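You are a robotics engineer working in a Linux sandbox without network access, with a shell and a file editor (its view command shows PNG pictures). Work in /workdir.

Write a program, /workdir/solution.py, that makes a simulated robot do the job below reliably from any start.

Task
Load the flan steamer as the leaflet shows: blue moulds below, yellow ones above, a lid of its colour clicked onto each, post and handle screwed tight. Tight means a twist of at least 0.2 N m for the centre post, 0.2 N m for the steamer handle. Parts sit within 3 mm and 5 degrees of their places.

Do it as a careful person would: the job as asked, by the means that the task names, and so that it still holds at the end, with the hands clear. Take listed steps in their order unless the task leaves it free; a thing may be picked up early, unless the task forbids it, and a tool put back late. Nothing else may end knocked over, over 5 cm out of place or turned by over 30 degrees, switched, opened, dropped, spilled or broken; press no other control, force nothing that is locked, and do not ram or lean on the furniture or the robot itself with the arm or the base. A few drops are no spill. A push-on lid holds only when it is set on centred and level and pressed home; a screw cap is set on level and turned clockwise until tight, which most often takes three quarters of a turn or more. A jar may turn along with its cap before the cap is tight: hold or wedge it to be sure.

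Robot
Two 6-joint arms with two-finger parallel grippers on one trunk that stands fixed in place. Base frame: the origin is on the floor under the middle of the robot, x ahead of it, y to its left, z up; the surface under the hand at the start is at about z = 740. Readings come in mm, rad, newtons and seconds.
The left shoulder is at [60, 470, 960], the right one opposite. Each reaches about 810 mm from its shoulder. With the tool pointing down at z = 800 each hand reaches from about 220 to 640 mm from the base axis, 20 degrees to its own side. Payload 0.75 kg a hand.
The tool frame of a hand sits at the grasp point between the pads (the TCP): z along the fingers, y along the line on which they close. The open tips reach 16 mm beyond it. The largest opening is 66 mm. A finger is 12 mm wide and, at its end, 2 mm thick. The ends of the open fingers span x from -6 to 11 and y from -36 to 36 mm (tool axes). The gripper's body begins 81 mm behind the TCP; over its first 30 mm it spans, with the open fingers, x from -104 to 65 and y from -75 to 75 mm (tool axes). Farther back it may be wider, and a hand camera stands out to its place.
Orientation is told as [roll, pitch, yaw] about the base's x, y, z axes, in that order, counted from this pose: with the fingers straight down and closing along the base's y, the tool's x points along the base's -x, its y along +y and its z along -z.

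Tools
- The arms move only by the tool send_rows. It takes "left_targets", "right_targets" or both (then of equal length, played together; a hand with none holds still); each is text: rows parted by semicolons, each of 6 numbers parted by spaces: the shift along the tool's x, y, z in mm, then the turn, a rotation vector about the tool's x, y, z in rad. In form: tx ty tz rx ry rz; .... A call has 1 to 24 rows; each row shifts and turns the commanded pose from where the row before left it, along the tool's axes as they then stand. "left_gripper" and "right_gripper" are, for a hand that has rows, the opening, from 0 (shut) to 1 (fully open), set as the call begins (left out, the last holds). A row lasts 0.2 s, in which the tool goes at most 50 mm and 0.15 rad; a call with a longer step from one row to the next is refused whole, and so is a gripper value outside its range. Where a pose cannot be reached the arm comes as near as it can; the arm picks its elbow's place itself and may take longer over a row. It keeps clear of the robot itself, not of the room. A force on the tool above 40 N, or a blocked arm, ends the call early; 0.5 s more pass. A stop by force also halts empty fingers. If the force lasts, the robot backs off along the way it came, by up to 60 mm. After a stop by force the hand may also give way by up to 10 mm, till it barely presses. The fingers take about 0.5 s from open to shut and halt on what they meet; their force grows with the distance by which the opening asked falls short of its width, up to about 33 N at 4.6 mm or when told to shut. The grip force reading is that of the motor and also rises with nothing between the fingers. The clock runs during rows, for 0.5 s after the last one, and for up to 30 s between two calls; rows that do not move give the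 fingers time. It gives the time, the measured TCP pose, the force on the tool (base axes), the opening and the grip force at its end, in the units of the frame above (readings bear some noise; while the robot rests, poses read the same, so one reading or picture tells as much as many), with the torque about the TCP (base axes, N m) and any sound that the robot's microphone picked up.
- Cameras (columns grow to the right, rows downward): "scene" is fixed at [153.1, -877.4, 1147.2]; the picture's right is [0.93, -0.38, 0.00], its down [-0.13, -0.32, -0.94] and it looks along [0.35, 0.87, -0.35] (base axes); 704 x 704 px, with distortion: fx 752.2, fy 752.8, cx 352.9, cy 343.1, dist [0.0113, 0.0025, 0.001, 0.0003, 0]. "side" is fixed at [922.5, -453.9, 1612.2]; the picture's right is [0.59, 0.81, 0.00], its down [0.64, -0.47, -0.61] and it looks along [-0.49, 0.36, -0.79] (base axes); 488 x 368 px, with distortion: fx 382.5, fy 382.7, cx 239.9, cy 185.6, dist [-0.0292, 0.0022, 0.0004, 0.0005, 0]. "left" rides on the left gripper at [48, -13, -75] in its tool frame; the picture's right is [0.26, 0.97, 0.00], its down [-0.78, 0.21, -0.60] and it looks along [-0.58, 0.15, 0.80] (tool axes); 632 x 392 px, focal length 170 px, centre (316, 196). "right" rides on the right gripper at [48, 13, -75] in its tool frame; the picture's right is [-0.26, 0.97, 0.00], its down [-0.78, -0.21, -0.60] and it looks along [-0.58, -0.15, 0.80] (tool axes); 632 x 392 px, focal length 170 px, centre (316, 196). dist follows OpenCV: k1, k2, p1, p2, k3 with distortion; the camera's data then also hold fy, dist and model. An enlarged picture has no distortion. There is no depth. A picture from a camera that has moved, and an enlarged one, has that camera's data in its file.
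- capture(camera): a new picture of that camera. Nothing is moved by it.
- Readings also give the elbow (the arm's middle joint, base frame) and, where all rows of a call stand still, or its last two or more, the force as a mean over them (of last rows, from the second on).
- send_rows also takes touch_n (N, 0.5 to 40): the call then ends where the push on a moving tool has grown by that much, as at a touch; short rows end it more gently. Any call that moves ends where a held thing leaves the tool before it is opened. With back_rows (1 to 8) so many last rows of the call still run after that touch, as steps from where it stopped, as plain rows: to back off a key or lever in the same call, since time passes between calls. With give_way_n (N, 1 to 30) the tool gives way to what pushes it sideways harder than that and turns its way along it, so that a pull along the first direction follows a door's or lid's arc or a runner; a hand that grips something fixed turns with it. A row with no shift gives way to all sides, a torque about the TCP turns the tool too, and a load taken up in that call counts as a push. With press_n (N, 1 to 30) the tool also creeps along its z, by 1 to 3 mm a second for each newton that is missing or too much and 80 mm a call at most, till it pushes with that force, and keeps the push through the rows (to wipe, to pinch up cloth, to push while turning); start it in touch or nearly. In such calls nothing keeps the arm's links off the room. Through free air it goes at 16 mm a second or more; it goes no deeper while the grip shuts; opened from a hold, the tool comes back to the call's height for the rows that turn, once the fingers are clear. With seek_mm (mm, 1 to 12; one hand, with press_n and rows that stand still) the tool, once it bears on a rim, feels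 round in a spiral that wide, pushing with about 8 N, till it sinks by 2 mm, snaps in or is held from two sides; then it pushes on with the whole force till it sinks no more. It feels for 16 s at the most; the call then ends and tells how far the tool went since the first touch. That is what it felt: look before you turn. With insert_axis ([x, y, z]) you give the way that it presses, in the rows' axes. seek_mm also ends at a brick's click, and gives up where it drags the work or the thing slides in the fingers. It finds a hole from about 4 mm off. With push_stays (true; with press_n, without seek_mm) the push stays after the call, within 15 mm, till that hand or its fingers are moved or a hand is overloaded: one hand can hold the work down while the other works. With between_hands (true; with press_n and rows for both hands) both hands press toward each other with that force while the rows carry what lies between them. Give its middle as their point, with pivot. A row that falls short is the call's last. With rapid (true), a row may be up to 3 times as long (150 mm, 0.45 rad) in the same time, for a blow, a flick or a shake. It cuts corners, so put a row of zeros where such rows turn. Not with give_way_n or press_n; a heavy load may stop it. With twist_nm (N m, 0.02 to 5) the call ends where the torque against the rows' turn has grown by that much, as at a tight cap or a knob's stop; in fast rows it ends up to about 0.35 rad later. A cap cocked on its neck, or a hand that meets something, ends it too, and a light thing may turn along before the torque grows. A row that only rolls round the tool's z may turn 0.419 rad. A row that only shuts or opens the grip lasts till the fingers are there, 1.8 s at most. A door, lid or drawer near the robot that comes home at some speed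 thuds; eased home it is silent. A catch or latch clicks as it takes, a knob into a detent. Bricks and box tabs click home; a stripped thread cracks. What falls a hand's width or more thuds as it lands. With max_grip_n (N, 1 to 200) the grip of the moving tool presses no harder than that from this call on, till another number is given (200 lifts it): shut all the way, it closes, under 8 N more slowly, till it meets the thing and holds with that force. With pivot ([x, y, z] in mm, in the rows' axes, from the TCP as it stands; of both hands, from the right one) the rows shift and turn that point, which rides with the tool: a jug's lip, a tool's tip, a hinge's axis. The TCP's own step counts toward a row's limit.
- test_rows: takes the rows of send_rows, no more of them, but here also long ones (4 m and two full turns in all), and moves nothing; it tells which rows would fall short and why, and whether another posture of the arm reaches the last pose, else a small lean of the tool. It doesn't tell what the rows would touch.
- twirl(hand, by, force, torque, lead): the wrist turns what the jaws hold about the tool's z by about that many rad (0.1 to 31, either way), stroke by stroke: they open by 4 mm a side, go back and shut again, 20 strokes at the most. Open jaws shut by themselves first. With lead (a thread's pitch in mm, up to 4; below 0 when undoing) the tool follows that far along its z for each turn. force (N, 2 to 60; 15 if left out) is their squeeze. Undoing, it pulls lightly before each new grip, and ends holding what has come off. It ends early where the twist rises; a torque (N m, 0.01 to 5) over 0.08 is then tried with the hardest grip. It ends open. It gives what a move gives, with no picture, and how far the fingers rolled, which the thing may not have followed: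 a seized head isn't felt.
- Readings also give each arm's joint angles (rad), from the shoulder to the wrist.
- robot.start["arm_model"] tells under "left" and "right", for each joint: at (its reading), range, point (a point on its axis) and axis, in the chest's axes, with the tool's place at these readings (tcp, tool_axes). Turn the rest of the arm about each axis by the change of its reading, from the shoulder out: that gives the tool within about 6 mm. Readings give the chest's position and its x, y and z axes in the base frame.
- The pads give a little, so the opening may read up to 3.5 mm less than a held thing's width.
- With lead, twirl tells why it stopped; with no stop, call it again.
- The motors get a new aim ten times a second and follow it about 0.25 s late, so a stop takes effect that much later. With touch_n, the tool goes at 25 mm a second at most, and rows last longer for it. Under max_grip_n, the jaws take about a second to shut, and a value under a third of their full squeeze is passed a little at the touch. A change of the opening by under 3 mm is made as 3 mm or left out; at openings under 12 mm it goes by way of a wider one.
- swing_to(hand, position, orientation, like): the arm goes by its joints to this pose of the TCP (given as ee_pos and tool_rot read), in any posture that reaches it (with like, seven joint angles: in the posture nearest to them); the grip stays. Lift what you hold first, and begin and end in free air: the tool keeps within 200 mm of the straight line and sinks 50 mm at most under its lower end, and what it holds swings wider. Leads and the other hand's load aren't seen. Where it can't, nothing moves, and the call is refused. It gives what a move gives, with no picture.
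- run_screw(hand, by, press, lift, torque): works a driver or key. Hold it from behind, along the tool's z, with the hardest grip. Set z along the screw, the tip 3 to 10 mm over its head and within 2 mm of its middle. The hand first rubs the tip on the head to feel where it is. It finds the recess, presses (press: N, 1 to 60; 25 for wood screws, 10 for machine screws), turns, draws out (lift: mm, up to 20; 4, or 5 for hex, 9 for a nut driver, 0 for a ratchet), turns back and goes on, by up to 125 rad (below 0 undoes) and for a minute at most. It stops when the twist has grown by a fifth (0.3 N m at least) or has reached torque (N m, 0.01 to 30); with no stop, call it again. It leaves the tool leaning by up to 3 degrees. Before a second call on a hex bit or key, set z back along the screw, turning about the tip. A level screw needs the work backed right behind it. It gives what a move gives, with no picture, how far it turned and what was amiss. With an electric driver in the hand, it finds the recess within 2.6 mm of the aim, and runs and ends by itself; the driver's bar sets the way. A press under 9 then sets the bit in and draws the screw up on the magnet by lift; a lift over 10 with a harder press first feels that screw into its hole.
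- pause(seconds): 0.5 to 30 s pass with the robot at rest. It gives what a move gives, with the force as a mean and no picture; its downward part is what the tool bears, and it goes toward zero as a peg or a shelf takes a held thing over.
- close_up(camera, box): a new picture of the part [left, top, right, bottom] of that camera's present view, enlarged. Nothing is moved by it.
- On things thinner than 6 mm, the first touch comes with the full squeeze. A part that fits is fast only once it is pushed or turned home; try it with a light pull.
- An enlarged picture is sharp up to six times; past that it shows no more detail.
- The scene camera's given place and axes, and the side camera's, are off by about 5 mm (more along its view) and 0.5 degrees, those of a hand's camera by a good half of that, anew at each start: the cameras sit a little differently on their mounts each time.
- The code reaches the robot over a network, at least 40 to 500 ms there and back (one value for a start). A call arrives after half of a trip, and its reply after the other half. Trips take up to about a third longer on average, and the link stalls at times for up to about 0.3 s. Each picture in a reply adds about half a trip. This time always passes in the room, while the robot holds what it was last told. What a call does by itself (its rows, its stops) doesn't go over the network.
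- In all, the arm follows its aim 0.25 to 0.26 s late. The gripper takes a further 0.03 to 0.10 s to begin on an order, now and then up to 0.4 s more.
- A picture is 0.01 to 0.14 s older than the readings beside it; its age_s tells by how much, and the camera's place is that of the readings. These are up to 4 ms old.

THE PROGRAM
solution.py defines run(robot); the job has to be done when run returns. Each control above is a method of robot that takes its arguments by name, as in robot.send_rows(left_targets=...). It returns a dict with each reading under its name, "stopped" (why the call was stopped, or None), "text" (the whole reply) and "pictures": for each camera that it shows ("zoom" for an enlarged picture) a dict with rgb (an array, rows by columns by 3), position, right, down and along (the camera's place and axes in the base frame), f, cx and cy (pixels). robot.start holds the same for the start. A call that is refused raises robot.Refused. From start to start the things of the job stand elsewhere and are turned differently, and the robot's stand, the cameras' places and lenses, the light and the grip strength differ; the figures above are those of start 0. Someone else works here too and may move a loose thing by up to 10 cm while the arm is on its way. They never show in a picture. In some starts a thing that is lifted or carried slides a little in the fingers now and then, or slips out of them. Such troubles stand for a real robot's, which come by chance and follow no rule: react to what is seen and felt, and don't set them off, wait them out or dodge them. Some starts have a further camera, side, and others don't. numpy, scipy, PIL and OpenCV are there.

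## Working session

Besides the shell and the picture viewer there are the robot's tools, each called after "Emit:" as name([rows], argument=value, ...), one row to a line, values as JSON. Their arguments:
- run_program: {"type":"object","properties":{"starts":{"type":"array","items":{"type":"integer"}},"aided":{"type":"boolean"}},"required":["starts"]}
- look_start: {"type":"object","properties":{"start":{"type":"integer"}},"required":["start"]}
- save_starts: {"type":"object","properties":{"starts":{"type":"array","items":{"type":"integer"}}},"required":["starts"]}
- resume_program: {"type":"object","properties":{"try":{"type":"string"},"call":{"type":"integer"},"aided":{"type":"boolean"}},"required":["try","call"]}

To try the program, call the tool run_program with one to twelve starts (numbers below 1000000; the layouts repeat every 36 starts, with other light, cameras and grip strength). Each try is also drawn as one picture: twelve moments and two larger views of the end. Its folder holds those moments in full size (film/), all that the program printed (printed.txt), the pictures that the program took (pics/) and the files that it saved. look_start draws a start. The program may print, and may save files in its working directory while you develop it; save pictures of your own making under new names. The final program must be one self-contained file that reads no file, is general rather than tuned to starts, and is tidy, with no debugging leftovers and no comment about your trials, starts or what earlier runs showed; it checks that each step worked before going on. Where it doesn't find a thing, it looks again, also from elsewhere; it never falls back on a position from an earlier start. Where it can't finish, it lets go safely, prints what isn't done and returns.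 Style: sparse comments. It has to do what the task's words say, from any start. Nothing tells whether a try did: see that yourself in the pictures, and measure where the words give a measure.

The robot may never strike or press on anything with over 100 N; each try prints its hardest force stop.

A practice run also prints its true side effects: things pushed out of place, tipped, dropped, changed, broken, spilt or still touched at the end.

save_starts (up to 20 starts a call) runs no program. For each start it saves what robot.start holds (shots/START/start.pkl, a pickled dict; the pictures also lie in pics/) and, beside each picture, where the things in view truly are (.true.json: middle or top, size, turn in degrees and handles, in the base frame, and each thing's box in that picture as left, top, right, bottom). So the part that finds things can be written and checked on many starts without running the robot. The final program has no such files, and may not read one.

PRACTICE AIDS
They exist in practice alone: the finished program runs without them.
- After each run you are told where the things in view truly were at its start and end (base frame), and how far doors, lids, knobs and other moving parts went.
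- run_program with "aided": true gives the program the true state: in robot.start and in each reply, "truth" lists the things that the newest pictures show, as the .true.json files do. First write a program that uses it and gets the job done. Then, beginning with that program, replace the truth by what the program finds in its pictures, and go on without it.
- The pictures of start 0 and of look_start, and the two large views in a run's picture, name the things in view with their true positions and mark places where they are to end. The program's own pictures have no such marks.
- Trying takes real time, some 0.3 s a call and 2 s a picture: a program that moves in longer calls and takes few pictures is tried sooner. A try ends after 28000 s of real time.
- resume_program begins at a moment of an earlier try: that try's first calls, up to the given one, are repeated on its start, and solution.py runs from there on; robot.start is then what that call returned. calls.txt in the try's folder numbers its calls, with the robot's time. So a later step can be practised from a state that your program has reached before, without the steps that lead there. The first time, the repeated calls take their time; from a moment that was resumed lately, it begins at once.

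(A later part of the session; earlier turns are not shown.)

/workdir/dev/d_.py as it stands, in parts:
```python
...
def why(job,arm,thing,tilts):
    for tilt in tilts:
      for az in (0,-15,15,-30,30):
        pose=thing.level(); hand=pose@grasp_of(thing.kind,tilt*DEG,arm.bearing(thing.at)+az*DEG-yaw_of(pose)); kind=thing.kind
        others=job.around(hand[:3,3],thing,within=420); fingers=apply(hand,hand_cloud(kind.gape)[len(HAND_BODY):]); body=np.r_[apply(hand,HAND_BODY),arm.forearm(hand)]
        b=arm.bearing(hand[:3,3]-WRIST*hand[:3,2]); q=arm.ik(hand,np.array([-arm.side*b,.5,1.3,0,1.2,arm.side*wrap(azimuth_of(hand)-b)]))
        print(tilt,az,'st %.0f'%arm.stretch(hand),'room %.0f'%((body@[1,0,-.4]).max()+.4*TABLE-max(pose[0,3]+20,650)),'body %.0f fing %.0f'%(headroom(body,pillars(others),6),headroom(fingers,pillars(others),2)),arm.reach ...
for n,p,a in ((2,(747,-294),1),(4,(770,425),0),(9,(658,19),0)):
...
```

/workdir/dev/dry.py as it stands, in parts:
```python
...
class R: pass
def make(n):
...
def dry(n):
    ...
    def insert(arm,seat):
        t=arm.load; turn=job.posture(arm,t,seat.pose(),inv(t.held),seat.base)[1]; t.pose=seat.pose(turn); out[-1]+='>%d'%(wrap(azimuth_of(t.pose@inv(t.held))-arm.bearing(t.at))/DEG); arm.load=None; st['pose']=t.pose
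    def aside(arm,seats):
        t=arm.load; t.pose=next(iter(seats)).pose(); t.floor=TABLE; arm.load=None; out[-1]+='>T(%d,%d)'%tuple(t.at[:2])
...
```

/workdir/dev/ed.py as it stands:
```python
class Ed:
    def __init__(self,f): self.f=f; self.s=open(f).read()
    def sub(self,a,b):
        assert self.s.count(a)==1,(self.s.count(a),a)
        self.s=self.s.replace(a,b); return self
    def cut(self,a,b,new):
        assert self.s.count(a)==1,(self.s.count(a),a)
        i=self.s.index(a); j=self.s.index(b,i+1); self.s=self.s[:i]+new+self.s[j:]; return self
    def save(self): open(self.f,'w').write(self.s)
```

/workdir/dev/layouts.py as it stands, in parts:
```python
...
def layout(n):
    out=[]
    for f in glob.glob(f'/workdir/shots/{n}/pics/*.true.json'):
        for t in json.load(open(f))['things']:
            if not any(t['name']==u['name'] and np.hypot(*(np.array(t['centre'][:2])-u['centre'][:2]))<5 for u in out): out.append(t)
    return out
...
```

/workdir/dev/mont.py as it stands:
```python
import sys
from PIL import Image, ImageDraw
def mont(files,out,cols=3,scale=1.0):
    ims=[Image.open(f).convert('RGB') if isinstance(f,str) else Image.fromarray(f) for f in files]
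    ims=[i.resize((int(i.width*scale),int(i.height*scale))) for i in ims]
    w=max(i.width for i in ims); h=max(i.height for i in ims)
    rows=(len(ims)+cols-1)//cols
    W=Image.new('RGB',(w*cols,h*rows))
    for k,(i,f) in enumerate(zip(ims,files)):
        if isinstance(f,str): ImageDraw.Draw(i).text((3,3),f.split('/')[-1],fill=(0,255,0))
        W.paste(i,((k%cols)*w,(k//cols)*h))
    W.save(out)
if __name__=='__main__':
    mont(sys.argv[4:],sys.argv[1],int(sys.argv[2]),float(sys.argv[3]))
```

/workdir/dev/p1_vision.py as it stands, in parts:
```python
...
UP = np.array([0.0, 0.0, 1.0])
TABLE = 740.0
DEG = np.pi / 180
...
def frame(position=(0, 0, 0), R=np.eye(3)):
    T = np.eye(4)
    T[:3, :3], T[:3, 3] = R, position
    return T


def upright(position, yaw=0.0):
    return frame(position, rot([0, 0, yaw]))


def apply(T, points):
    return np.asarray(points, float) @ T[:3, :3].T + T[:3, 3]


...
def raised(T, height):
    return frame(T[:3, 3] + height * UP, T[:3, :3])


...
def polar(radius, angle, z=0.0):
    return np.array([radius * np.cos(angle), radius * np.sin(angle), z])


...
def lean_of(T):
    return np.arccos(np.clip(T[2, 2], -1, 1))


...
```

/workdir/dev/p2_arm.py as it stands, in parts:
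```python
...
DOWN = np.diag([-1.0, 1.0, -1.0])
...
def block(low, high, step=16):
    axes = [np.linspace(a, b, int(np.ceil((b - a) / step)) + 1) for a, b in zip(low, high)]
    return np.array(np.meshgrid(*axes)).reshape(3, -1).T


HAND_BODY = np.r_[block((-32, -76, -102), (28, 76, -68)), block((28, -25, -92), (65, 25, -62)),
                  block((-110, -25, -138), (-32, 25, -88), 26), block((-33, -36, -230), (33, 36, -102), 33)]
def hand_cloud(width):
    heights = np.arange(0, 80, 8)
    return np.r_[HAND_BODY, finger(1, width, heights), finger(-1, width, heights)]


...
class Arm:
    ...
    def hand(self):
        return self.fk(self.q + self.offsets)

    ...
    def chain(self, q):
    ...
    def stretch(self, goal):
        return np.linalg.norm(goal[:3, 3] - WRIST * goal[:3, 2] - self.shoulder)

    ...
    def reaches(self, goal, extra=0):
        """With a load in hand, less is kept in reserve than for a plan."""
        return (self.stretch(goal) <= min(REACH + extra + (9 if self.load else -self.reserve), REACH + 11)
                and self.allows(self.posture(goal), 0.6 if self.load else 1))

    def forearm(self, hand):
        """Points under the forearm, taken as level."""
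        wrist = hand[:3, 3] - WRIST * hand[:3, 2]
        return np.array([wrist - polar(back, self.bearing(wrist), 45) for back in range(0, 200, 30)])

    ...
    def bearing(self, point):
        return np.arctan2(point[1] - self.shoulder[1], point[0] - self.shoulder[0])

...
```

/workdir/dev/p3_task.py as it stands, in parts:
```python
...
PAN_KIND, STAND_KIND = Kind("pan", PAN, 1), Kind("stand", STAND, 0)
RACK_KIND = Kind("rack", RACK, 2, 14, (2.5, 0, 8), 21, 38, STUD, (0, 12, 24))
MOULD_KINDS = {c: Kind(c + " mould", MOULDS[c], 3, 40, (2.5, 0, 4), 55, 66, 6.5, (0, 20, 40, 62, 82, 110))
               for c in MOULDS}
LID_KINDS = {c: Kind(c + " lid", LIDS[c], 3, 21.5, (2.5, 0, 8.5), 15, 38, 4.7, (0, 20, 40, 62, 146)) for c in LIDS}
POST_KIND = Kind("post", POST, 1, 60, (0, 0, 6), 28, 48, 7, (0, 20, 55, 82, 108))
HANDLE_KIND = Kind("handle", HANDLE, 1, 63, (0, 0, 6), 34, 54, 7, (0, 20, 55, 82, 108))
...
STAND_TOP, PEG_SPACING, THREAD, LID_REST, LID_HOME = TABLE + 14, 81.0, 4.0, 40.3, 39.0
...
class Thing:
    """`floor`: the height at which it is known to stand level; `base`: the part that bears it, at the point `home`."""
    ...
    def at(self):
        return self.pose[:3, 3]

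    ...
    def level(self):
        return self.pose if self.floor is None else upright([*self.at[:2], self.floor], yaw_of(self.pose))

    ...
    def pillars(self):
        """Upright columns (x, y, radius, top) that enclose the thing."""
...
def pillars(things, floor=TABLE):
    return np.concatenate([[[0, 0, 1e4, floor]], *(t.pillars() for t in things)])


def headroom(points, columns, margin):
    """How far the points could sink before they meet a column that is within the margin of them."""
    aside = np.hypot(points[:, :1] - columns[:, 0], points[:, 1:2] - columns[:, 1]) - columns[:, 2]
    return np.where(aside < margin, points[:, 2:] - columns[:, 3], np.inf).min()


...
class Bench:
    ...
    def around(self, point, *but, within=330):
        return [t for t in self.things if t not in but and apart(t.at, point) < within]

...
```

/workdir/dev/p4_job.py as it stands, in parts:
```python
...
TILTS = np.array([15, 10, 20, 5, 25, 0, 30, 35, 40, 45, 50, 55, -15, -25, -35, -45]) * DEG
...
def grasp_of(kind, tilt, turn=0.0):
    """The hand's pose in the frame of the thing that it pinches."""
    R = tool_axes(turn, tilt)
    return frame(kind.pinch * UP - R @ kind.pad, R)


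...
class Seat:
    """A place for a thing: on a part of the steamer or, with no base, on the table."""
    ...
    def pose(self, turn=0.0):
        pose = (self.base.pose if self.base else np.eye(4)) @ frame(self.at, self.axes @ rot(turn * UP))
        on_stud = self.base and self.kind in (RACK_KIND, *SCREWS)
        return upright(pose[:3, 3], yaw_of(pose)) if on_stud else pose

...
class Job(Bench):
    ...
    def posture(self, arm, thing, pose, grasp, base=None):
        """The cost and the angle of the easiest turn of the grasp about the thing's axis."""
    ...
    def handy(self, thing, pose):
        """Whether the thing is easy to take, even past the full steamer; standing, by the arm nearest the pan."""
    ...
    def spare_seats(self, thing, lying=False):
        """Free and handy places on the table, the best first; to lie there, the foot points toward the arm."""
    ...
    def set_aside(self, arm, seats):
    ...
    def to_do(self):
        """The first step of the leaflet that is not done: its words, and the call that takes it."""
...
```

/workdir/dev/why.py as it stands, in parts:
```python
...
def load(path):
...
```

Emit:
run_program(starts=[26,31,25])

```text
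start 26: the program ran to its end; ended at 80 s after 78 calls; force stops 0; side effects: flan rack1 is still touched; picture: runs/040_start26/film.png
truly, at the start (base frame, mm): steamer pan middle [440.0, 80.0, 764.0], turned -90.0 degrees; flan rack middle [528.0, 333.0, 750.0], turned -68.0 degrees; flan mould middle [337.0, 242.0, 762.0], turned -101.0 degrees; flan mould middle [302.0, -144.0, 762.0], turned -87.0 degrees; flan mould middle [317.0, 400.0, 762.0], turned -112.0 degrees; flan rack middle [479.0, -184.0, 750.0], turned -9.0 degrees; flan mould middle [298.0, 4.0, 762.0], turned -75.0 degrees; flan mould middle [338.0, 320.0, 762.0], turned -90.0 degrees; flan mould middle [338.0, -229.0, 762.0], turned -178.0 degrees; flan lid middle [448.0, -354.0, 752.0], turned -23.0 degrees; flan lid middle [487.0, 548.0, 752.0], turned -160.0 degrees; flan lid middle [647.0, -250.0, 752.0], turned -126.0 degrees; centre post middle [607.0, 103.0, 803.0], turned -66.0 degrees; flan lid middle [371.0, 497.0, 752.0], turned 177.0 degrees; flan lid middle [539.0, -329.0, 752.0], turned -3.0 degrees; flan lid middle [677.0, 515.0, 752.0], turned 38.0 degrees
truly, at the end (base frame, mm): steamer pan middle [440.0, 80.0, 764.0], turned -90.0 degrees; flan rack middle [528.0, 333.0, 750.0], turned -68.0 degrees; flan mould middle [337.0, 242.0, 762.0], turned -101.0 degrees; flan mould middle [302.0, -144.0, 762.0], turned -87.0 degrees; flan mould middle [317.0, 400.0, 762.0], turned -112.0 degrees; flan rack middle [437.0, -475.0, 961.0], turned -26.0 degrees; flan mould middle [298.0, 4.0, 762.0], turned -75.0 degrees; flan mould middle [338.0, 320.0, 762.0], turned -90.0 degrees; flan mould middle [338.0, -229.0, 762.0], turned -178.0 degrees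; flan lid middle [448.0, -354.0, 752.0], turned -23.0 degrees; flan lid middle [487.0, 548.0, 752.0], turned -160.0 degrees; flan lid middle [647.0, -250.0, 752.0], turned -126.0 degrees; centre post middle [607.0, 103.0, 803.0], turned -66.0 degrees; flan lid middle [371.0, 497.0, 752.0], turned 177.0 degrees; flan lid middle [539.0, -329.0, 752.0], turned -3.0 degrees; flan lid middle [677.0, 515.0, 752.0], turned 38.0 degrees
fake ('rack', 'pan') [  0. -61.   0.] [1]
While setting a rack in its place: the steamer has been moved.
While setting a rack in its place: the right hand can't reach [ 440. -478.  771.].
While setting a rack in its place: the right hand can't reach [ 441. -480.  771.].
While setting a rack in its place: the right hand can't reach [ 441. -480.  772.].
While setting a rack in its place: the right hand can't reach [ 441. -480.  772.].
stopped

start 31: the program ran to its end; ended at 718 s after 589 calls; force stops 0; side effects: flan vanilla2 is still touched; picture: runs/040_start31/film.png
truly, at the start (base frame, mm): steamer pan middle [490.0, 130.0, 764.0], turned -90.0 degrees; flan rack middle [611.0, 351.0, 750.0], turned -175.0 degrees; flan mould middle [349.0, 205.0, 762.0], turned -71.0 degrees; flan mould middle [387.0, -103.0, 762.0], turned -73.0 degrees; flan mould middle [418.0, 325.0, 762.0], turned 111.0 degrees; flan rack middle [571.0, -118.0, 750.0], turned 5.0 degrees; flan mould middle [391.0, -20.0, 762.0], turned -90.0 degrees; flan mould middle [529.0, 620.0, 762.0], turned -167.0 degrees; flan mould middle [340.0, -206.0, 762.0], turned -82.0 degrees; flan lid middle [356.0, -322.0, 752.0], turned -130.0 degrees; flan lid middle [418.0, 475.0, 752.0], turned 51.0 degrees; flan lid middle [746.0, -271.0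, 752.0], turned -13.0 degrees; centre post middle [682.0, 139.0, 803.0], turned -92.0 degrees; flan lid middle [714.0, 545.0, 752.0], turned 122.0 degrees; flan lid middle [594.0, -304.0, 752.0], turned -96.0 degrees; flan lid middle [517.0, 521.0, 752.0], turned 179.0 degrees
truly, at the end (base frame, mm): steamer pan middle [488.0, 131.0, 764.0], turned -91.0 degrees; flan rack middle [488.0, 131.0, 768.0], turned 150.0 degrees; flan mould middle [539.0, 130.0, 783.0], turned -62.0 degrees; flan mould middle [462.0, 88.0, 783.0], turned -58.0 degrees; flan mould middle [461.0, 176.0, 783.0], turned 98.0 degrees; flan rack middle [488.0, 132.0, 856.0], turned 30.0 degrees; flan mould middle [391.0, -20.0, 762.0], turned -90.0 degrees; flan mould middle [529.0, 620.0, 762.0], turned -167.0 degrees; flan mould middle [415.0, 145.0, 897.0], turned -47.0 degrees; flan lid middle [539.0, 130.0, 813.0], turned -77.0 degrees; flan lid middle [462.0, 88.0, 813.0], turned 5.0 degrees; flan lid middle [461.0, 176.0, 813.0], turned 8.0 degrees; centre post middle [488.0, 131.0, 827.0], turned -176.0 degrees; flan lid middle [714.0, 545.0, 752.0], turned 122.0 degrees; flan lid middle [594.0, -304.0, 752.0], turned -96.0 degrees; flan lid middle [517.0, 521.0, 752.0], turned 179.0 degrees
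While setting a rack in its place: the rack is not where it was.
fake ('rack', 'pan') [  0. -82.   0.] [1]
While setting a rack in its place: the steamer has been moved.
fake ('blue mould', 'rack') [  0. -70.   0.] []
While setting a blue mould in its place: the steamer is not where it was.
fake ('blue lid', 'blue mould') [  0. -70.   0.] []
While setting a blue lid in its place: the steamer is not where it was.
fake ('post', 'rack') [-40.  48.   0.] []
While setting a post in its place: the steamer is not where it was.
fake ('rack', 'post') [ 0. 60.  0.] [1]
While setting a rack in its place: the steamer has been moved.
fake ('yellow mould', 'rack') [-47.  56.   0.] []
While setting a yellow mould in its place: the steamer is not where it was.
stopped

start 25: the program ran to its end; ended at 1117 s after 634 calls; force stops 0; side effects: flan vanilla0 is still touched; picture: runs/040_start25/film.png
truly, at the start (base frame, mm): steamer pan middle [440.0, 30.0, 764.0], turned -90.0 degrees; flan rack middle [514.0, 305.0, 750.0], turned -91.0 degrees; flan mould middle [287.0, 143.0, 762.0], turned -90.0 degrees; flan mould middle [464.0, -363.0, 762.0], turned 81.0 degrees; flan mould middle [347.0, 379.0, 762.0], turned -29.0 degrees; flan rack middle [475.0, -216.0, 750.0], turned 90.0 degrees; flan mould middle [317.0, -147.0, 762.0], turned 100.0 degrees; flan mould middle [290.0, 240.0, 762.0], turned -100.0 degrees; flan mould middle [548.0, -356.0, 762.0], turned 9.0 degrees; flan lid middle [372.0, -389.0, 752.0], turned 154.0 degrees; flan lid middle [676.0, 305.0, 752.0], turned -6.0 degrees; flan lid middle [674.0, -268.0, 752.0], turned -178.0 degrees; centre post middle [588.0, 143.0, 803.0], turned -67.0 degrees; flan lid middle [404.0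, 504.0, 752.0], turned 143.0 degrees; flan lid middle [588.0, -442.0, 752.0], turned -87.0 degrees; flan lid middle [554.0, 488.0, 752.0], turned -32.0 degrees
truly, at the end (base frame, mm): steamer pan middle [440.0, 30.0, 764.0], turned -90.0 degrees; flan rack middle [440.0, 30.0, 856.0], turned -90.0 degrees; flan mould middle [415.0, 75.0, 783.0], turned -95.0 degrees; flan mould middle [413.0, -15.0, 783.0], turned 114.0 degrees; flan mould middle [492.0, 32.0, 783.0], turned -25.0 degrees; flan rack middle [439.0, 31.0, 768.0], turned 150.0 degrees; flan mould middle [416.0, 36.0, 897.0], turned 110.0 degrees; flan mould middle [290.0, 240.0, 762.0], turned -100.0 degrees; flan mould middle [300.0, 31.0, 762.0], turned 58.0 degrees; flan lid middle [413.0, -15.0, 813.0], turned -166.0 degrees; flan lid middle [415.0, 75.0, 813.0], turned -48.0 degrees; flan lid middle [492.0, 32.0, 813.0], turned -94.0 degrees; centre post middle [440.0, 30.0, 827.0], turned -108.0 degrees; flan lid middle [404.0, 504.0, 752.0], turned 143.0 degrees; flan lid middle [588.0, -442.0, 752.0], turned -87.0 degrees; flan lid middle [554.0, 488.0, 752.0], turned -32.0 degrees
fake ('rack', 'pan') [  0. -64.   0.] [1]
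While setting a rack in its place: the steamer has been moved.
fake ('blue mould', 'rack') [  0. -60.   0.] []
While setting a blue mould in its place: the blue mould slipped out of the fingers.
While setting a blue mould in its place: the steamer is not where it was.
fake ('blue lid', 'blue mould') [  0. -68.   0.] []
While setting a blue lid in its place: the steamer is not where it was.
fake ('post', 'rack') [-36. -43.   0.] []
While setting a post in its place: the steamer is not where it was.
fake ('rack', 'post') [ 0. 62.  0.] [1]
While setting a rack in its place: the steamer has been moved.
fake ('yellow mould', 'rack') [ 0. 64.  0.] []
While setting a yellow mould in its place: the yellow mould can't be set down with this grasp.
While setting a yellow mould in its place: the steamer is not where it was.
stopped
```

```bash
cd /workdir/dev; cat dry.py; cat layouts.py | head -40; grep -n "def spare_seats" -A18 p4_job.py; grep -n "set_aside" p4_job.py
```

```text
import sys,pickle,time
for f in ('p1_vision.py','p2_arm.py','p3_task.py','p4_job.py'): exec(open(f).read())
from layouts import layout
log=record=show=mark=lambda *a,**k:None
class R: pass
def make(n):
    r=R(); r.start=pickle.load(open(f'../shots/{n}/start.pkl','rb')); job=Job(r); cnt={'flan mould':0,'flan lid':0}
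    for t in layout(n):
        c=t['centre']; k={'steamer pan':PAN_KIND,'flan rack':RACK_KIND,'centre post':POST_KIND}.get(t['name'])
        if k is None:
            cnt[t['name']]+=1; k=(MOULD_KINDS if 'mould' in t['name'] else LID_KINDS)[['blue','yellow'][cnt[t['name']]%2]]
        z=STAND_TOP if k is POST_KIND else TABLE
        job.things.append(Thing(k,upright((c[0],c[1],z),(t['yaw']+90)*DEG*(k is RACK_KIND)),z))
        if k is POST_KIND:
            h=np.array([c[0],c[1],z])+polar(81,t['yaw']*DEG); job.things+=[Thing(HANDLE_KIND,upright(h),z),Thing(STAND_KIND,upright([*h[:2],TABLE],t['yaw']*DEG+np.pi))]
    pass
    return job
def dry(n):
    job=make(n); out=[]; st={}
    def pick(arm,thing,grasp,learn=True):
        thing.held,arm.load=inv(grasp),thing; st['t']=thing; thing.floor=None; st['hand']=thing.level()@grasp
        out.append('%s:%s%d/%d'%(thing.kind.name.split()[-1][:1].upper(),arm.name[0],round(np.arcsin(-grasp[2,0])/DEG),wrap(azimuth_of(st['hand'])-arm.bearing(thing.at))/DEG))
    def insert(arm,seat):
        t=arm.load; turn=job.posture(arm,t,seat.pose(),inv(t.held),seat.base)[1]; t.pose=seat.pose(turn); out[-1]+='>%d'%(wrap(azimuth_of(t.pose@inv(t.held))-arm.bearing(t.at))/DEG); arm.load=None; st['pose']=t.pose
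    def aside(arm,seats):
        t=arm.load; t.pose=next(iter(seats)).pose(); t.floor=TABLE; arm.load=None; out[-1]+='>T(%d,%d)'%tuple(t.at[:2])
    def check(arm,t,seat): t.pose=st['pose']; job.adopt(t,seat)
    def align(r):
        r.aligned_with=len(job.family(r))
        if r.aligned_with>1: return
        a,t,h=job.stroke(r,0.5); r.pose=upright(r.at); out.append('[%s%d,%.1f]'%(a.name[0],t/DEG+.5,h))
    def tighten(s):
        s.pose=upright(apply(s.base.pose,HUB*UP)); a,t,h=job.stroke(s,0); s.tight=True; out.append('[%s%d,%.1f]'%(a.name[0],t/DEG+.5,h))
    no=lambda *a,**k:None
    job.pick,job.insert,job.set_aside,job.check,job.align,job.tighten=pick,insert,aside,check,align,tighten
    job.tune=job.look_at_stud=job.let_go=no; job.click_on=lambda arm,seat: check(arm,st['t'],seat)
    t0=time.time()
    try:
        while job.to_do() and len(out)<40:
            w,step,sub=job.to_do(); step(sub)
    except Trouble as e: out.append('FAIL '+str(e))
    print(n,'%.0fs'%(time.time()-t0),*out,flush=True)
if __name__=='__main__':
    for n in sys.argv[1:]: dry(int(n))
import json,glob,numpy as np
def layout(n):
    out=[]
    for f in glob.glob(f'/workdir/shots/{n}/pics/*.true.json'):
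        for t in json.load(open(f))['things']:
            if not any(t['name']==u['name'] and np.hypot(*(np.array(t['centre'][:2])-u['centre'][:2]))<5 for u in out): out.append(t)
    return out
if __name__=='__main__':
    for n in range(20):
        L=layout(n); g=lambda k:[t for t in L if t['name']==k]
        pan=g('steamer pan')[0]['centre']; p=g('centre post')[0]; y=np.radians(p['yaw']); h=np.array(p['centre'][:2])+81*np.array([np.cos(y),np.sin(y)])
        f=lambda c:'(%d,%d|%d %d)'%(c[0],c[1],np.hypot(c[0]-60,c[1]-470),np.hypot(c[0]-60,c[1]+470))
        print(n,len(L),'pan',f(pan),'post',f(p['centre']),p['yaw'],'handle',f(h),'racks',*[f(t['centre']) for t in g('flan rack')], set(t['name'] for t in L)-{'steamer pan','flan rack','flan lid','flan mould','centre post'} or '')
117:    def spare_seats(self, thing, lying=False):
118-        """Free and handy places on the table, the best first; to lie there, the foot points toward the arm."""
119-        columns, shape = pillars(t for t in self.things if t is not thing)[1:], thing.shape
120-        spots, tried = block((300, -200 - 220 * lying, TABLE), (600, 620, TABLE), 12), []
121-        room = (np.linalg.norm(spots[:, None, :2] - columns[:, :2], axis=2) - columns[:, 2]).min(1)
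122-        room -= max(shape.radius, shape.height / 2 * lying)
123-        for k in np.argsort(np.linalg.norm(spots[:, :2] - thing.at[:2], axis=1) + 15 * np.maximum(55 - room, 0)):
124-            if room[k] > 14 and all(apart(spots[k], spot) > 35 for spot in tried):
125-                tried.append(spots[k])
126-                for swing in (0, 0.55, -0.55)[:1 + 2 * lying]:
127-                    R = rot(polar(LYING * lying, self.nearest_arm(spots[k]).bearing(spots[k]) + swing + np.pi / 2))
128-                    foot = spots[k] - R[:, 2] * [1, 1, 0] * shape.height / 2 - (shape.outline @ R[2]).min() * UP
129-                    if self.handy(thing, frame(foot, R)):
130-                        yield Seat(thing.kind, None, foot, R)
131-
132-    # ---- moving a thing
133-
134-    def take_hold(self, arm, thing, grasp, look):
135-        kind = thing.kind
225:    def set_aside(self, arm, seats):
261:                self.set_aside(arm, chain([seat], self.spare_seats(thing, lying)))
530:                self.set_aside(arm, self.spare_seats(thing, lean_of(inv(thing.held) @ frame(R=DOWN)) > 58 * DEG))
```

```bash
cd /workdir/dev; ls ../shots | tr '\n' ' '; python - <<'EOF'
from ed import Ed
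e=Ed('p4_job.py')
e.sub('''    def spare_seats(self, thing, lying=False):
        """Free and handy places on the table, the best first; to lie there, the foot points toward the arm."""''',
'''    def spare_seats(self, thing, lying, picky=True):
        """Free places on the table, the best first, if `picky` handy ones; lying, the foot points toward the arm."""''')
e.sub('''block((300, -200 - 220 * lying, TABLE), (600, 620, TABLE), 12), []''','''block((300, -420 if lying else -200 if picky else -344, TABLE), (600, 620, TABLE), 12), []''')
e.sub('''                    if self.handy(thing, frame(foot, R)):''','''                    if not picky or self.handy(thing, frame(foot, R)):''')
e.sub('''    def set_aside(self, arm, seats):
        thing = arm.load
        for seat in seats:
''','''    def set_aside(self, arm, lying, *planned):
        thing = arm.load
        for seat in chain(planned, self.spare_seats(thing, lying), self.spare_seats(thing, lying, picky=False)):
''')
e.sub("self.set_aside(arm, chain([seat], self.spare_seats(thing, lying)))","self.set_aside(arm, lying, seat)")
e.sub("self.set_aside(arm, self.spare_seats(thing, lean_of(inv(thing.held) @ frame(R=DOWN)) > 58 * DEG))","self.set_aside(arm, lean_of(inv(thing.held) @ frame(R=DOWN)) > 58 * DEG)")
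e.save()
Ed('dry.py').sub("def aside(arm,seats):","def aside(arm,lying,*seats):").save()
EOF
sed -n 222,243p p4_job.py
```

```text
0 1 10 108 109 11 110 111 112 113 114 115 116 117 118 119 12 120 121 122 13 14 15 16 17 18 19 2 20 21 22 23 24 25 3 4 5 54 55 6 7 78 8 85 87 9         arm.grip(thing.kind.gape, 2)
        arm.move(raised(arm.hand, thing.shape.height - thing.kind.pinch + 40), pace=15)

    def set_aside(self, arm, lying, *planned):
        thing = arm.load
        for seat in chain(planned, self.spare_seats(thing, lying), self.spare_seats(thing, lying, picky=False)):
            if self.posture(arm, thing, seat.pose(), inv(thing.held))[1] is not None:
                goal = self.bring(arm, seat)
                self.sight_load(arm, arm.view(thing.cloud(8, arm.hand @ thing.held)))
                self.review(arm)
                self.touch_down(arm, goal)
                thing.pose, thing.floor = arm.hand @ thing.held, TABLE if lean_of(seat.pose()) < DEG else None
                return self.let_go(arm, thing)
        self.touch_down(arm, lambda height, hand=arm.hand: raised(hand, height - headroom(
            thing.cloud(0, hand @ thing.held), pillars(t for t in self.things if t is not thing), 0)))
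        thing.pose = arm.hand @ thing.held
        self.forget(thing)
        self.let_go(arm, thing)

    @staticmethod
    def touch_down(arm, goal):
        """Lowers the load in steps until the hand stays behind."""
```

Emit:
save_starts(starts=[20,21,22,23,24,25,26,27,28,29,30,31,32,33,34,35])

```text
shots/20: start.pkl, pics/000_scene.true.json, pics/000_right.true.json, pics/000_left.true.json, pics/000_side.true.json
shots/21: start.pkl, pics/000_scene.true.json, pics/000_right.true.json, pics/000_left.true.json, pics/000_side.true.json
shots/22: start.pkl, pics/000_scene.true.json, pics/000_right.true.json, pics/000_left.true.json, pics/000_side.true.json
shots/23: start.pkl, pics/000_scene.true.json, pics/000_right.true.json, pics/000_left.true.json, pics/000_side.true.json
shots/24: start.pkl, pics/000_scene.true.json, pics/000_right.true.json, pics/000_left.true.json, pics/000_side.true.json
shots/25: start.pkl, pics/000_scene.true.json, pics/000_right.true.json, pics/000_left.true.json, pics/000_side.true.json
shots/26: start.pkl, pics/000_scene.true.json, pics/000_right.true.json, pics/000_left.true.json, pics/000_side.true.json
shots/27: start.pkl, pics/000_scene.true.json, pics/000_right.true.json, pics/000_left.true.json, pics/000_side.true.json
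shots/28: start.pkl, pics/000_scene.true.json, pics/000_right.true.json, pics/000_left.true.json, pics/000_side.true.json
shots/29: start.pkl, pics/000_scene.true.json, pics/000_right.true.json, pics/000_left.true.json, pics/000_side.true.json
shots/30: start.pkl, pics/000_scene.true.json, pics/000_right.true.json, pics/000_left.true.json, pics/000_side.true.json
shots/31: start.pkl, pics/000_scene.true.json, pics/000_right.true.json, pics/000_left.true.json, pics/000_side.true.json
shots/32: start.pkl, pics/000_scene.true.json, pics/000_right.true.json, pics/000_left.true.json, pics/000_side.true.json
shots/33: start.pkl, pics/000_scene.true.json, pics/000_right.true.json, pics/000_left.true.json, pics/000_side.true.json
shots/34: start.pkl, pics/000_scene.true.json, pics/000_right.true.json, pics/000_left.true.json, pics/000_side.true.json
shots/35: start.pkl, pics/000_scene.true.json, pics/000_right.true.json, pics/000_left.true.json, pics/000_side.true.json
```

```bash
cd /workdir/dev; cat > dry3.py <<'EOF'
import sys
src=open('dry.py').read().split("if __name__")[0]
src=src.replace("""    def insert(arm,seat):
        t=arm.load;""","""    def insert(arm,seat):
        t=arm.load; t.pose=raised(seat.pose(),30)
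        ok=lambda s: job.posture(arm,t,s.pose(),inv(t.held))[1] is not None
        a=next((s for s in job.spare_seats(t,False) if ok(s)),None); b=a or next((s for s in job.spare_seats(t,False,False) if ok(s)),None)
        w=ok(Seat(t.kind,None,(440,480*arm.side,TABLE+110)))
        if not a or not w: REP.append('%s/%s:%s%s'%(t.kind.name,arm.name,'' if a else 'any%s'%b.at[:2].astype(int) if b else 'NONE','' if w else ' NOWAIT'))
        t=arm.load;""").replace("*out,flush=True)","*REP,*[o for o in out if 'FAIL' in o],flush=True); REP.clear()")
REP=[]; exec(src)
for n in sys.argv[1:]: dry(int(n))
EOF
(timeout 560 python dry3.py $(seq 0 17) > /tmp/a.txt 2>&1 &  timeout 560 python dry3.py $(seq 18 35) > /tmp/b.txt 2>&1; wait); cat /tmp/a.txt /tmp/b.txt
```

```text
0 10s rack/right:any[ 552 -141]
1 11s
2 11s rack/right:any[ 552 -141]
3 9s rack/right:any[576 -94]
4 13s
5 11s rack/right:any[ 564 -153]
6 9s rack/right:any[ 588 -153]
7 10s rack/right:any[ 480 -177]
8 10s rack/right:any[ 552 -141]
9 24s rack/right:any[ 588 -201]
10 15s
11 13s rack/right:any[ 516 -165]
12 10s rack/right:any[ 600 -117]
13 12s rack/right:any[ 600 -105]
14 12s rack/right:any[600 -94]
15 10s rack/right:any[ 516 -165]
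16 12s rack/right:any[ 600 -141]
17 13s rack/right:any[ 576 -117]
18 34s rack/right:any[ 504 -177]
19 10s rack/right:any[564 -82]
20 11s rack/right:any[ 588 -105]
21 13s rack/right:any[ 540 -153]
22 26s rack/right:any[ 540 -153]
23 11s
24 12s rack/right:any[ 552 -141]
25 12s rack/right:any[ 528 -201]
26 32s rack/right:any[ 504 -165]
27 10s rack/right:any[ 468 -165]
28 28s rack/right:any[ 552 -105]
29 24s rack/right:any[ 552 -141]
30 11s rack/right:any[ 552 -141]
31 45s
32 11s rack/right:any[ 504 -153]
33 10s rack/right:any[ 300 -213]
34 2s FAIL the blue mould can't be taken where it lies
35 13s rack/right:any[ 528 -153]
```

```bash
cd /workdir/dev; cat > /tmp/t.py <<'EOF'
exec(open('dry.py').read().split("if __name__")[0])
job=make(34)
for t in job.things: print(t.kind.name,t.at.round())
dry(34)
job=make(34)
th=[t for t in job.things if 'mould' in t.kind.name and t.at[0]>700][0]
for arm in job.arms:
    print(arm.name,[(round(t/DEG),round(job.posture(arm,th,th.level(),grasp_of(th.kind,t))[0],2)) for t in TILTS])
print([s.at.round() for s in job.spare_seats(th,False)])
EOF
python /tmp/t.py
```

```text
Traceback (most recent call last):
  File "/tmp/t.py", line 1, in <module>
    exec(open('dry.py').read().split("if __name__")[0])
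    ~~~~^^^^^^^^^^^^^^^^^^^^^^^^^^^^^^^^^^^^^^^^^^^^^^^
  File "<string>", line 3, in <module>
ModuleNotFoundError: No module named 'layouts'
```

```bash
cd /workdir/dev; cp /tmp/t.py t7.py; python t7.py
```

```text
pan [490. 130. 740.]
rack [560. 410. 740.]
yellow mould [386. 286. 740.]
blue mould [ 363. -162.  740.]
yellow mould [413. 495. 740.]
rack [ 546. -110.  740.]
blue mould [354. -54. 740.]
yellow mould [375. 388. 740.]
blue mould [ 729. -157.  740.]
yellow lid [ 395. -302.  740.]
blue lid [503. 607. 740.]
yellow lid [ 637. -370.  740.]
post [648. 168. 754.]
handle [668.  89. 754.]
stand [668.  89. 740.]
blue lid [400. 622. 740.]
yellow lid [ 502. -305.  740.]
blue lid [628. 558. 740.]
34 3s R:r15/-1>T(300,73) R:l15/1>-1 [l0,2.8] FAIL the blue mould can't be taken where it lies
left [(15, inf), (10, inf), (20, inf), (5, inf), (25, inf), (0, inf), (30, inf), (35, inf), (40, inf), (45, inf), (50, inf), (55, inf), (-15, inf), (-25, inf), (-35, inf), (-45, inf)]
right [(15, inf), (10, inf), (20, inf), (5, inf), (25, inf), (0, inf), (30, inf), (35, inf), (40, inf), (45, inf), (50, inf), (55, inf), (-15, inf), (-25, inf), (-35, inf), (-45, inf)]
[array([312.,  50., 740.]), array([312.,  85., 740.]), array([300., 121., 740.]), array([312., 157., 740.]), array([312., 192., 740.]), array([600., 263., 740.]), array([300., 228., 740.]), array([348.,  50., 740.]), array([300., 477., 740.]), array([432., -34., 740.]), array([300., 513., 740.]), array([312., 549., 740.]), array([300.,  14., 740.]), array([336., 121., 740.]), array([420., -93., 740.]), array([300., 323., 740.]), array([564., 275., 740.]), array([348.,  85., 740.]), array([300., 263., 740.]), array([ 300., -117.,  740.]), array([300., 584., 740.]), array([468., 311., 740.]), array([348., 168., 740.]), array([300.,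 442., 740.]), array([336.,  14., 740.]), array([444., 347., 740.]), array([528., 287., 740.]), array([300., 620., 740.]), array([300., 359., 740.]), array([336., 466., 740.]), array([492., 525., 740.]), array([348., 549., 740.]), array([300., 406., 740.]), array([336., 513., 740.]), array([540., 537., 740.]), array([444., 561., 740.]), array([576., 620., 740.]), array([336., 584., 740.])]
```

```bash
cd /workdir/dev; cat > t7.py <<'EOF'
exec(open('dry.py').read().split("if __name__")[0])
job=make(34)
th=[t for t in job.things if 'mould' in t.kind.name and t.at[0]>700][0]
arm=job.right
def report():
  for tilt in (30,35,40,45,50,55,60,65):
    pose=th.level(); hand=pose@grasp_of(th.kind,tilt*DEG,arm.bearing(th.at)); kind=th.kind
    others=job.around(hand[:3,3],th,within=420); there=Thing(kind,pose)
    fingers=apply(hand,hand_cloud(kind.gape)[len(HAND_BODY):]); body=np.r_[apply(hand,HAND_BODY),arm.forearm(hand)]
    up=raised(hand,th.shape.height-kind.pinch+48)
    print(tilt,'stretch %.0f %.0f'%(arm.stretch(hand),arm.stretch(up)),'room %.0f'%((body@[1,0,-0.4]+0.4*TABLE).max()-max(pose[0,3]+20,650)),'body %.0f'%headroom(body,pillars([*others,there]),6),'fing %.0f'%headroom(fingers,pillars(others),2),arm.reaches(hand),arm.reaches(up,7),np.round(arm.posture(hand),2) if arm.posture(hand) is not None else None)
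report()
print(arm.limits, arm.shoulder)
job.things=[t for t in job.things if t is th or t.kind is PAN_KIND]; report()
EOF
python t7.py; grep -n "RELAY\|TROUBLE" ../runs/039_start34/log.txt
```

```text
30 stretch 638 640 room -33 body 60 fing 27 False False None
35 stretch 623 625 room -46 body 58 fing 27 False False None
40 stretch 609 610 room -53 body 50 fing 27 False False None
45 stretch 597 596 room -58 body 42 fing 27 False True [ 0.44  1.26  0.54  0.    0.56 -0.  ]
50 stretch 586 584 room -63 body 35 fing 28 False True [ 0.44  1.2   0.71  0.    0.36 -0.  ]
55 stretch 576 573 room -67 body 27 fing 28 False False [ 0.44  1.17  0.83  0.    0.19 -0.  ]
60 stretch 568 563 room -71 body 19 fing 29 False False [ 0.44  1.16  0.9   0.    0.03 -0.  ]
65 stretch 562 556 room -74 body 11 fing 30 False False [ 0.44  1.16  0.96 -0.   -0.11 -0.  ]
[[-3.05433  3.05433]
 [-1.81514  1.22173]
 [ 0.03491  3.10669]
 [-3.05433  3.05433]
 [-1.8326   2.19911]
 [-3.05433  3.05433]] [  60.28799518 -469.8759624   960.        ]
30 stretch 638 640 room -33 body 60 fing 27 False False None
35 stretch 623 625 room -46 body 58 fing 27 False False None
40 stretch 609 610 room -53 body 50 fing 27 False False None
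45 stretch 597 596 room -58 body 42 fing 27 False True [ 0.44  1.26  0.54  0.    0.56 -0.  ]
50 stretch 586 584 room -63 body 35 fing 28 False True [ 0.44  1.2   0.71  0.    0.36 -0.  ]
55 stretch 576 573 room -67 body 27 fing 28 False False [ 0.44  1.17  0.83  0.    0.19 -0.  ]
60 stretch 568 563 room -71 body 19 fing 29 False False [ 0.44  1.16  0.9   0.    0.03 -0.  ]
65 stretch 562 556 room -74 body 11 fing 30 False False [ 0.44  1.16  0.96 -0.   -0.11 -0.  ]
76:RELAY rack [ 546.2 -110.9  737.7] right [300.   73.3 739.2] lean 0.0  tilt 15.0
80:TROUBLE the rack is not where it was 
86:RELAY rack [ 550.5 -107.9  742. ] right [300.   73.3 739.2] lean 0.0  tilt 15.0
154:TROUBLE Can't pickle <class '<run_path>.View'>: import of module '<run_path>' failed Traceback (most recent call last):
168:TROUBLE Can't pickle <class '<run_path>.View'>: import of module '<run_path>' failed Traceback (most recent call last):
182:TROUBLE Can't pickle <class '<run_path>.View'>: import of module '<run_path>' failed Traceback (most recent call last):
196:TROUBLE Can't pickle <class '<run_path>.View'>: import of module '<run_path>' failed Traceback (most recent call last):
```

```bash
cd /workdir/dev; cat > t7.py <<'EOF'
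exec(open('dry.py').read().split("if __name__")[0])
job=make(34); arm=job.right; job.things=[]
def maxr(kind,tilts,z=TABLE,pad=0):
    best=(0,0)
    for tilt in tilts:
        for r in range(790,600,-2):
            g=grasp_of(kind,tilt*DEG,0.3)@frame((0,0,-pad)); hand=upright((arm.shoulder+polar(r,0.3))*[1,1,0]+z*UP)@g
            if arm.reaches(hand) and arm.reaches(raised(hand,kind.shape.height-kind.pinch+48),7):
                best=max(best,(r,tilt)); break
    return best
for kind,z in ((MOULD_KINDS['blue'],TABLE),(LID_KINDS['blue'],TABLE),(RACK_KIND,TABLE),(POST_KIND,STAND_TOP),(HANDLE_KIND,STAND_TOP)):
    arm.load=None; a=maxr(kind,range(30,60,5),z); b=maxr(kind,np.arange(30,60,2.5),z)
    arm.load=1; c=maxr(kind,range(30,60,5),z); d=maxr(kind,np.arange(30,60,2.5),z); e=maxr(kind,np.arange(30,60,2.5),z,12-kind.pad[2])
    print(kind.name,a,b,'daring',c,d,'tip',e)
rows=[]
for n in range(36):
    for t in layout(n):
        c=t['centre']; rows.append((round(min(np.hypot(c[0]-60,c[1]-470),np.hypot(c[0]-60,c[1]+470))),t['name'],n))
for name in ('flan mould','flan lid','flan rack','centre post'):
    print(name,[(r,n) for r,k,n in sorted(rows,reverse=True) if k==name][:10])
import glob
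print([tuple(pickle.load(open(f,'rb'))['chest position']) for f in sorted(glob.glob('../shots/*/start.pkl'))[:14]])
EOF
python t7.py
```

```text
blue mould (736, 50) (736, np.float64(50.0)) daring (738, 50) (742, np.float64(52.5)) tip (750, np.float64(52.5))
blue lid (728, 45) (730, np.float64(47.5)) daring (736, 50) (736, np.float64(50.0)) tip (740, np.float64(50.0))
rack (724, 45) (728, np.float64(47.5)) daring (732, 50) (732, np.float64(50.0)) tip (736, np.float64(50.0))
post (758, 55) (758, np.float64(55.0)) daring (758, 55) (762, np.float64(57.5)) tip (768, np.float64(57.5))
handle (758, 55) (758, np.float64(55.0)) daring (760, 55) (762, np.float64(57.5)) tip (768, np.float64(57.5))
flan mould [(739, 34), (699, 1), (698, 35), (660, 9), (649, 18), (628, 5), (626, 21), (615, 11), (559, 31), (542, 23)]
flan lid [(729, 28), (727, 22), (726, 29), (714, 31), (711, 4), (709, 2), (700, 33), (696, 13), (692, 10), (688, 32)]
flan rack [(673, 12), (637, 23), (636, 28), (622, 19), (621, 31), (619, 16), (619, 10), (615, 3), (608, 1), (605, 34)]
centre post [(710, 9), (707, 27), (705, 31), (680, 0), (670, 21), (670, 13), (669, 11), (665, 15), (664, 32), (661, 34)]
[(0.1, 0.1, 960.0), (-0.0, 0.0, 960.2), (-0.1, -0.1, 960.1), (-0.0, 0.0, 960.1), (0.1, -0.0, 959.8), (-0.1, -0.0, 960.0), (-0.1, 0.1, 959.9), (-0.1, 0.0, 960.0), (-0.1, -0.1, 959.9), (-0.0, -0.1, 960.0), (0.1, -0.1, 960.0), (-0.0, 0.2, 960.0), (-0.1, -0.0, 959.8), (-0.0, 0.1, 960.0)]
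```

```bash
cd /workdir/dev; (python dry.py 28 22 > /tmp/a.txt & python dry.py 29 1 35 31 > /tmp/b.txt; wait); cat /tmp/a.txt /tmp/b.txt; python mont.py m.png 3 0.8 ../runs/038_start34/film/{08,09,10}*.png; grep -n "TILTS\b" p4_job.py p3_task.py
```

```text
28 29s R:r40/-16>2 [l0,2.8] M:r25/-34>-2 M:l20/-1>0 M:l15/-1>-1 L:l20/0>0 L:l15/1>-1 L:l10/1>2 P:l25/1>1 [l0,2.8] H:l30/-1>T(444,-69) R:l15/2>1 [l0,2.8] M:l15/1>0 M:l15/-1>-1 M:l10/1>2 L:r30/-10>-2 L:r50/9>-6 L:r15/0>T(348,-128) L:l25/0>-1 H:l25/0>1 [l0,2.8]
22 29s R:r25/0>0 [l0,2.8] M:r10/-2>0 M:l25/0>0 M:l15/-1>2 L:l20/-1>0 L:l15/-1>0 L:l5/0>2 P:l20/0>0 [l0,2.8] H:l40/0>T(408,-116) R:l15/0>0 [l0,2.8] M:l15/1>0 M:l15/3>0 M:l10/-1>2 L:r25/-1>0 L:r45/0>0 L:r15/2>T(312,-164) L:l30/-1>2 H:l30/0>0 [l0,2.8]
29 26s R:r25/1>0 [l0,2.8] M:r15/1>0 M:l25/0>0 M:l15/-2>2 L:l20/0>0 L:l15/0>0 L:l10/0>2 P:l20/-1>0 [l0,2.8] H:l35/0>T(396,-116) R:l15/1>0 [l0,2.8] M:l10/0>0 M:l10/1>0 M:l10/-2>2 L:r45/0>0 L:r5/0>T(300,-152) L:r10/-1>T(300,-33) L:l25/-1>0 L:l15/0>2 H:l30/0>0 [l0,2.8]
1 11s R:l30/-1>17 [l0,2.8] M:r35/-2>T(528,-21) M:l30/1>-1 M:l20/-2>0 M:l15/0>-1 L:l20/0>0 L:l15/0>-1 L:l10/12>-1 P:l15/2>2 [l0,2.8] R:l15/1>2 [l0,2.8] M:l10/-1>0 M:l10/0>-1 M:l5/0>-1 L:r15/-1>T(480,-57) L:r15/0>T(372,-104) L:r10/-2>T(300,-9) L:l25/1>0 L:l20/1>-1 L:l15/-1>-1 H:l25/1>2 [l0,2.8]
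35 12s R:r25/0>0 [l0,2.8] M:r35/1>0 M:r10/0>T(300,-9) M:l15/0>0 M:l15/-1>2 L:l20/0>0 L:l15/0>0 L:l10/0>2 P:l25/2>0 [l0,2.8] H:r35/-1>T(396,-116) R:l15/2>0 [l0,2.8] M:l15/0>0 M:l10/-2>0 M:l10/2>2 L:r20/-1>0 L:r15/-1>T(300,-164) L:r15/-2>T(300,-45) L:l30/0>0 L:l15/0>2 H:l30/0>0 [l0,2.8]
31 46s R:r15/0>T(300,73) R:l15/2>-1 [l0,2.8] M:r30/-33>1 M:l25/0>0 M:l15/0>1 L:l20/-1>0 L:l15/-1>1 L:l10/0>-1 P:l35/-1>-1 [l0,2.8] H:l50/-1>T(600,263) R:l15/-1>-1 [l0,2.8] M:l15/2>1 M:l15/-7>-1 M:l15/2>0 L:r40/-1>T(300,156) L:r35/-22>1 L:r10/-1>T(360,-128) L:l25/-1>0 L:l15/-2>1 H:l15/0>-1 [l0,2.8]
p4_job.py:5:TILTS = np.array([15, 10, 20, 5, 25, 0, 30, 35, 40, 45, 50, 55, -15, -25, -35, -45]) * DEG
p4_job.py:6:LYING, LYING_TILTS = 82 * DEG, np.array([90, 75, 105, 60, 120, -90, -75, -105, -60, -120]) * DEG
p4_job.py:92:    def plan(self, thing, seats, most, tilts=TILTS):
p4_job.py:97:                if abs(tilt - TILTS[0]) >= best[0]:
p4_job.py:252:        tilts = [tilt for tilt in (LYING_TILTS if lying else TILTS) if any(
p4_job.py:403:                                   for tilt in TILTS[:8]), key=lambda option: option[1][0])
```

```bash
cd /workdir/dev; python - <<'EOF'
import json
print(json.load(open('../shots/34/pics/000_scene.true.json'))['things'][2])
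EOF
sed -n 92,106p p4_job.py; sed -n 248,300p p4_job.py; grep -n "reserve" p*.py | grep -v "_v[12]\|old_"
```

```text
{'name': 'flan mould', 'centre': [386.0, 286.0, 762.0], 'size': [56.0, 56.0, 45.0], 'yaw': -82.0, 'tilt': 0, 'foot_top_z': [740.0, 785.0], 'box': [295, 296, 324, 327]}
    def plan(self, thing, seats, most, tilts=TILTS):
        """The best (arm, grasp, seat) that takes the thing straight to one of the seats below this cost, or None."""
        best = most, None
        for arm in self.arms:
            for tilt in tilts:
                if abs(tilt - TILTS[0]) >= best[0]:
                    continue
                cost, turn = self.posture(arm, thing, thing.level(), grasp_of(thing.kind, tilt))
                for seat in seats if cost < best[0] else ():
                    total = cost + self.posture(arm, thing, seat.pose(), grasp_of(thing.kind, tilt), seat.base)[0]
                    if total < best[0]:
                        best = total, (arm, grasp_of(thing.kind, tilt, turn), seat)
        return best[1]

    def handy(self, thing, pose):
                break

    def relay(self, thing, most, lying=False):
        """Stands or lays a thing where it can be taken better; tells whether there was a way to, below this cost."""
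        tilts = [tilt for tilt in (LYING_TILTS if lying else TILTS) if any(
            self.posture(arm, thing, thing.level(), grasp_of(thing.kind, tilt))[0] < most for arm in self.arms)]
        for seat in self.spare_seats(thing, lying) if tilts else ():
            plan = self.plan(thing, [seat], most, tilts)
            if plan:
                arm, grasp, _ = plan
                log("RELAY", thing.kind.name, thing.at, arm.name, seat.at, "lean", lean_of(thing.level()) / DEG, "lying" * lying, "tilt", np.arctan2(np.hypot(*grasp[:2, 2]), -grasp[2, 2]) / DEG)  #D
                self.tune(arm)
                self.pick(arm, thing, grasp)
                self.set_aside(arm, lying, seat)
                return True
        return False

    def bring_forward(self, handle):
        """The handle's stand may lie where the full steamer bars the way to it."""
        if handle.floor and not self.handy(handle, handle.level()):
            any(self.relay(handle, most) for most in COSTS)
        self.handle_ready = True

    # ---- the steps

    def mount(self, seats):
        """Puts one more loose thing into one of the seats."""
        kind = seats[0].kind
        for thing in self.loose(kind):
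            for seat in seats:
                if seat.takes(thing.pose, 3.5, 3.5) and kind not in LID_KINDS.values():
                    return self.adopt(thing, seat)
        shoulder = self.nearest_arm(self.pan.at).shoulder
        thing = max(self.loose(kind), key=lambda t: apart(t.at, shoulder) + 1e4 * (t.floor is None))
        lean, handy = lean_of(thing.level()), self.handy(thing, thing.level())
        for most in COSTS:
            plan = lean < 30 * DEG and self.plan(thing, seats, most)
            if plan:
                break
            if (thing.floor is None or not handy) and self.relay(thing, most):
                return
            if most > 3 and lean > 45 * DEG and LYING in kind.leans and not handy and self.relay(thing, most, True):
                return
        else:
            raise self.doubt(thing, f"the {kind.name} can't be taken where it lies")
        arm, grasp, seat = plan
        log("MOUNT", kind.name, thing.at, arm.name, "tilt", np.arcsin(-grasp[2, 0]) / DEG, seat.at)  #D
        self.tune(arm)
        if kind is RACK_KIND:
            self.look_at_stud(arm, thing, grasp, seat)
        self.pick(arm, thing, grasp, learn=kind is not RACK_KIND)
        arm.snapped = False
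        self.insert(arm, seat)
p2_arm.py:82:        self.load, self.snapped, self.mount_found, self.reserve = None, False, False, 0
p2_arm.py:148:        """With a load in hand, less is kept in reserve than for a plan."""
p2_arm.py:149:        return (self.stretch(goal) <= min(REACH + extra + (9 if self.load else -self.reserve), REACH + 11)
p4_job.py:518:            if arm.path([raised(arm.hand, 45)], 15) and (arm.load or arm.reserve < 16):
p4_job.py:560:                arm.reserve = (arm.reserve + 8) % 32 if isinstance(trouble, Short) else 0
```

```bash
cd /workdir/dev; cat > dry4.py <<'EOF'
import sys,json,glob
from PIL import Image
src=open('dry.py').read().split("if __name__")[0]
src=src.replace("[['blue','yellow'][cnt[t['name']]%2]]","[colour(n,t)]").replace("    pass\n    return job","""    rng=np.random.default_rng(SEED)
    for a in job.arms: a.offsets=rng.normal(0,np.sqrt(np.diag(a.variance)))
    d=rng.normal(0,2,2)
    for t in job.things: t.pose=frame([*(d+rng.normal(0,1.5,2)),0])@t.pose
    return job""").replace("w,step,sub=job.to_do(); step(sub)","w,step,sub=job.to_do(); step(sub); out[-1]+='!%d'%job.left.reserve if job.left.reserve else ''; job.left.reserve=job.right.reserve=0")
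src=src.replace("*out,flush=True)","SEED,*[o for o in out if 'FAIL' in o or '!' in o],flush=True)")
def colour(n,t):
    v=0
    for f in glob.glob(f'/workdir/shots/{n}/pics/*.true.json'):
        im=np.asarray(Image.open(f.replace('.true.json','.png')).convert('RGB')).astype(float)
        for u in json.load(open(f))['things']:
            if u['centre']==t['centre']:
                l,tp,r,b=[max(int(x),0) for x in u['box']]; p=im[tp:b,l:r].reshape(-1,3)+8
                v+=((p[:,2]>1.3*p[:,0]).sum()-((p[:,2]<0.45*p[:,1])&(p[:,1]>0.65*p[:,0])).sum())/max(len(p),1)
    return 'blue' if v>0 else 'yellow'
exec(src)
for a in sys.argv[2:]:
    for SEED in range(int(sys.argv[1])): dry(int(a))
EOF
(timeout 570 python dry4.py 8 34 22 > /tmp/a.txt 2>&1 & timeout 570 python dry4.py 8 28 29 > /tmp/b.txt 2>&1; wait); cat /tmp/a.txt /tmp/b.txt
```

```text
Traceback (most recent call last):
  File "/workdir/dev/dry4.py", line 21, in <module>
    for SEED in range(int(sys.argv[1])): dry(int(a))
                                         ~~~^^^^^^^^
  File "<string>", line 22, in dry
  File "<string>", line 11, in make
  File "/workdir/dev/dry4.py", line 16, in colour
    l,tp,r,b=[max(int(x),0) for x in u['box']]; p=im[tp:b,l:r].reshape(-1,3)+8
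                                     ~^^^^^^^
KeyError: 'box'
Traceback (most recent call last):
  File "/workdir/dev/dry4.py", line 21, in <module>
    for SEED in range(int(sys.argv[1])): dry(int(a))
                                         ~~~^^^^^^^^
  File "<string>", line 22, in dry
  File "<string>", line 11, in make
  File "/workdir/dev/dry4.py", line 16, in colour
    l,tp,r,b=[max(int(x),0) for x in u['box']]; p=im[tp:b,l:r].reshape(-1,3)+8
                                     ~^^^^^^^
KeyError: 'box'
```

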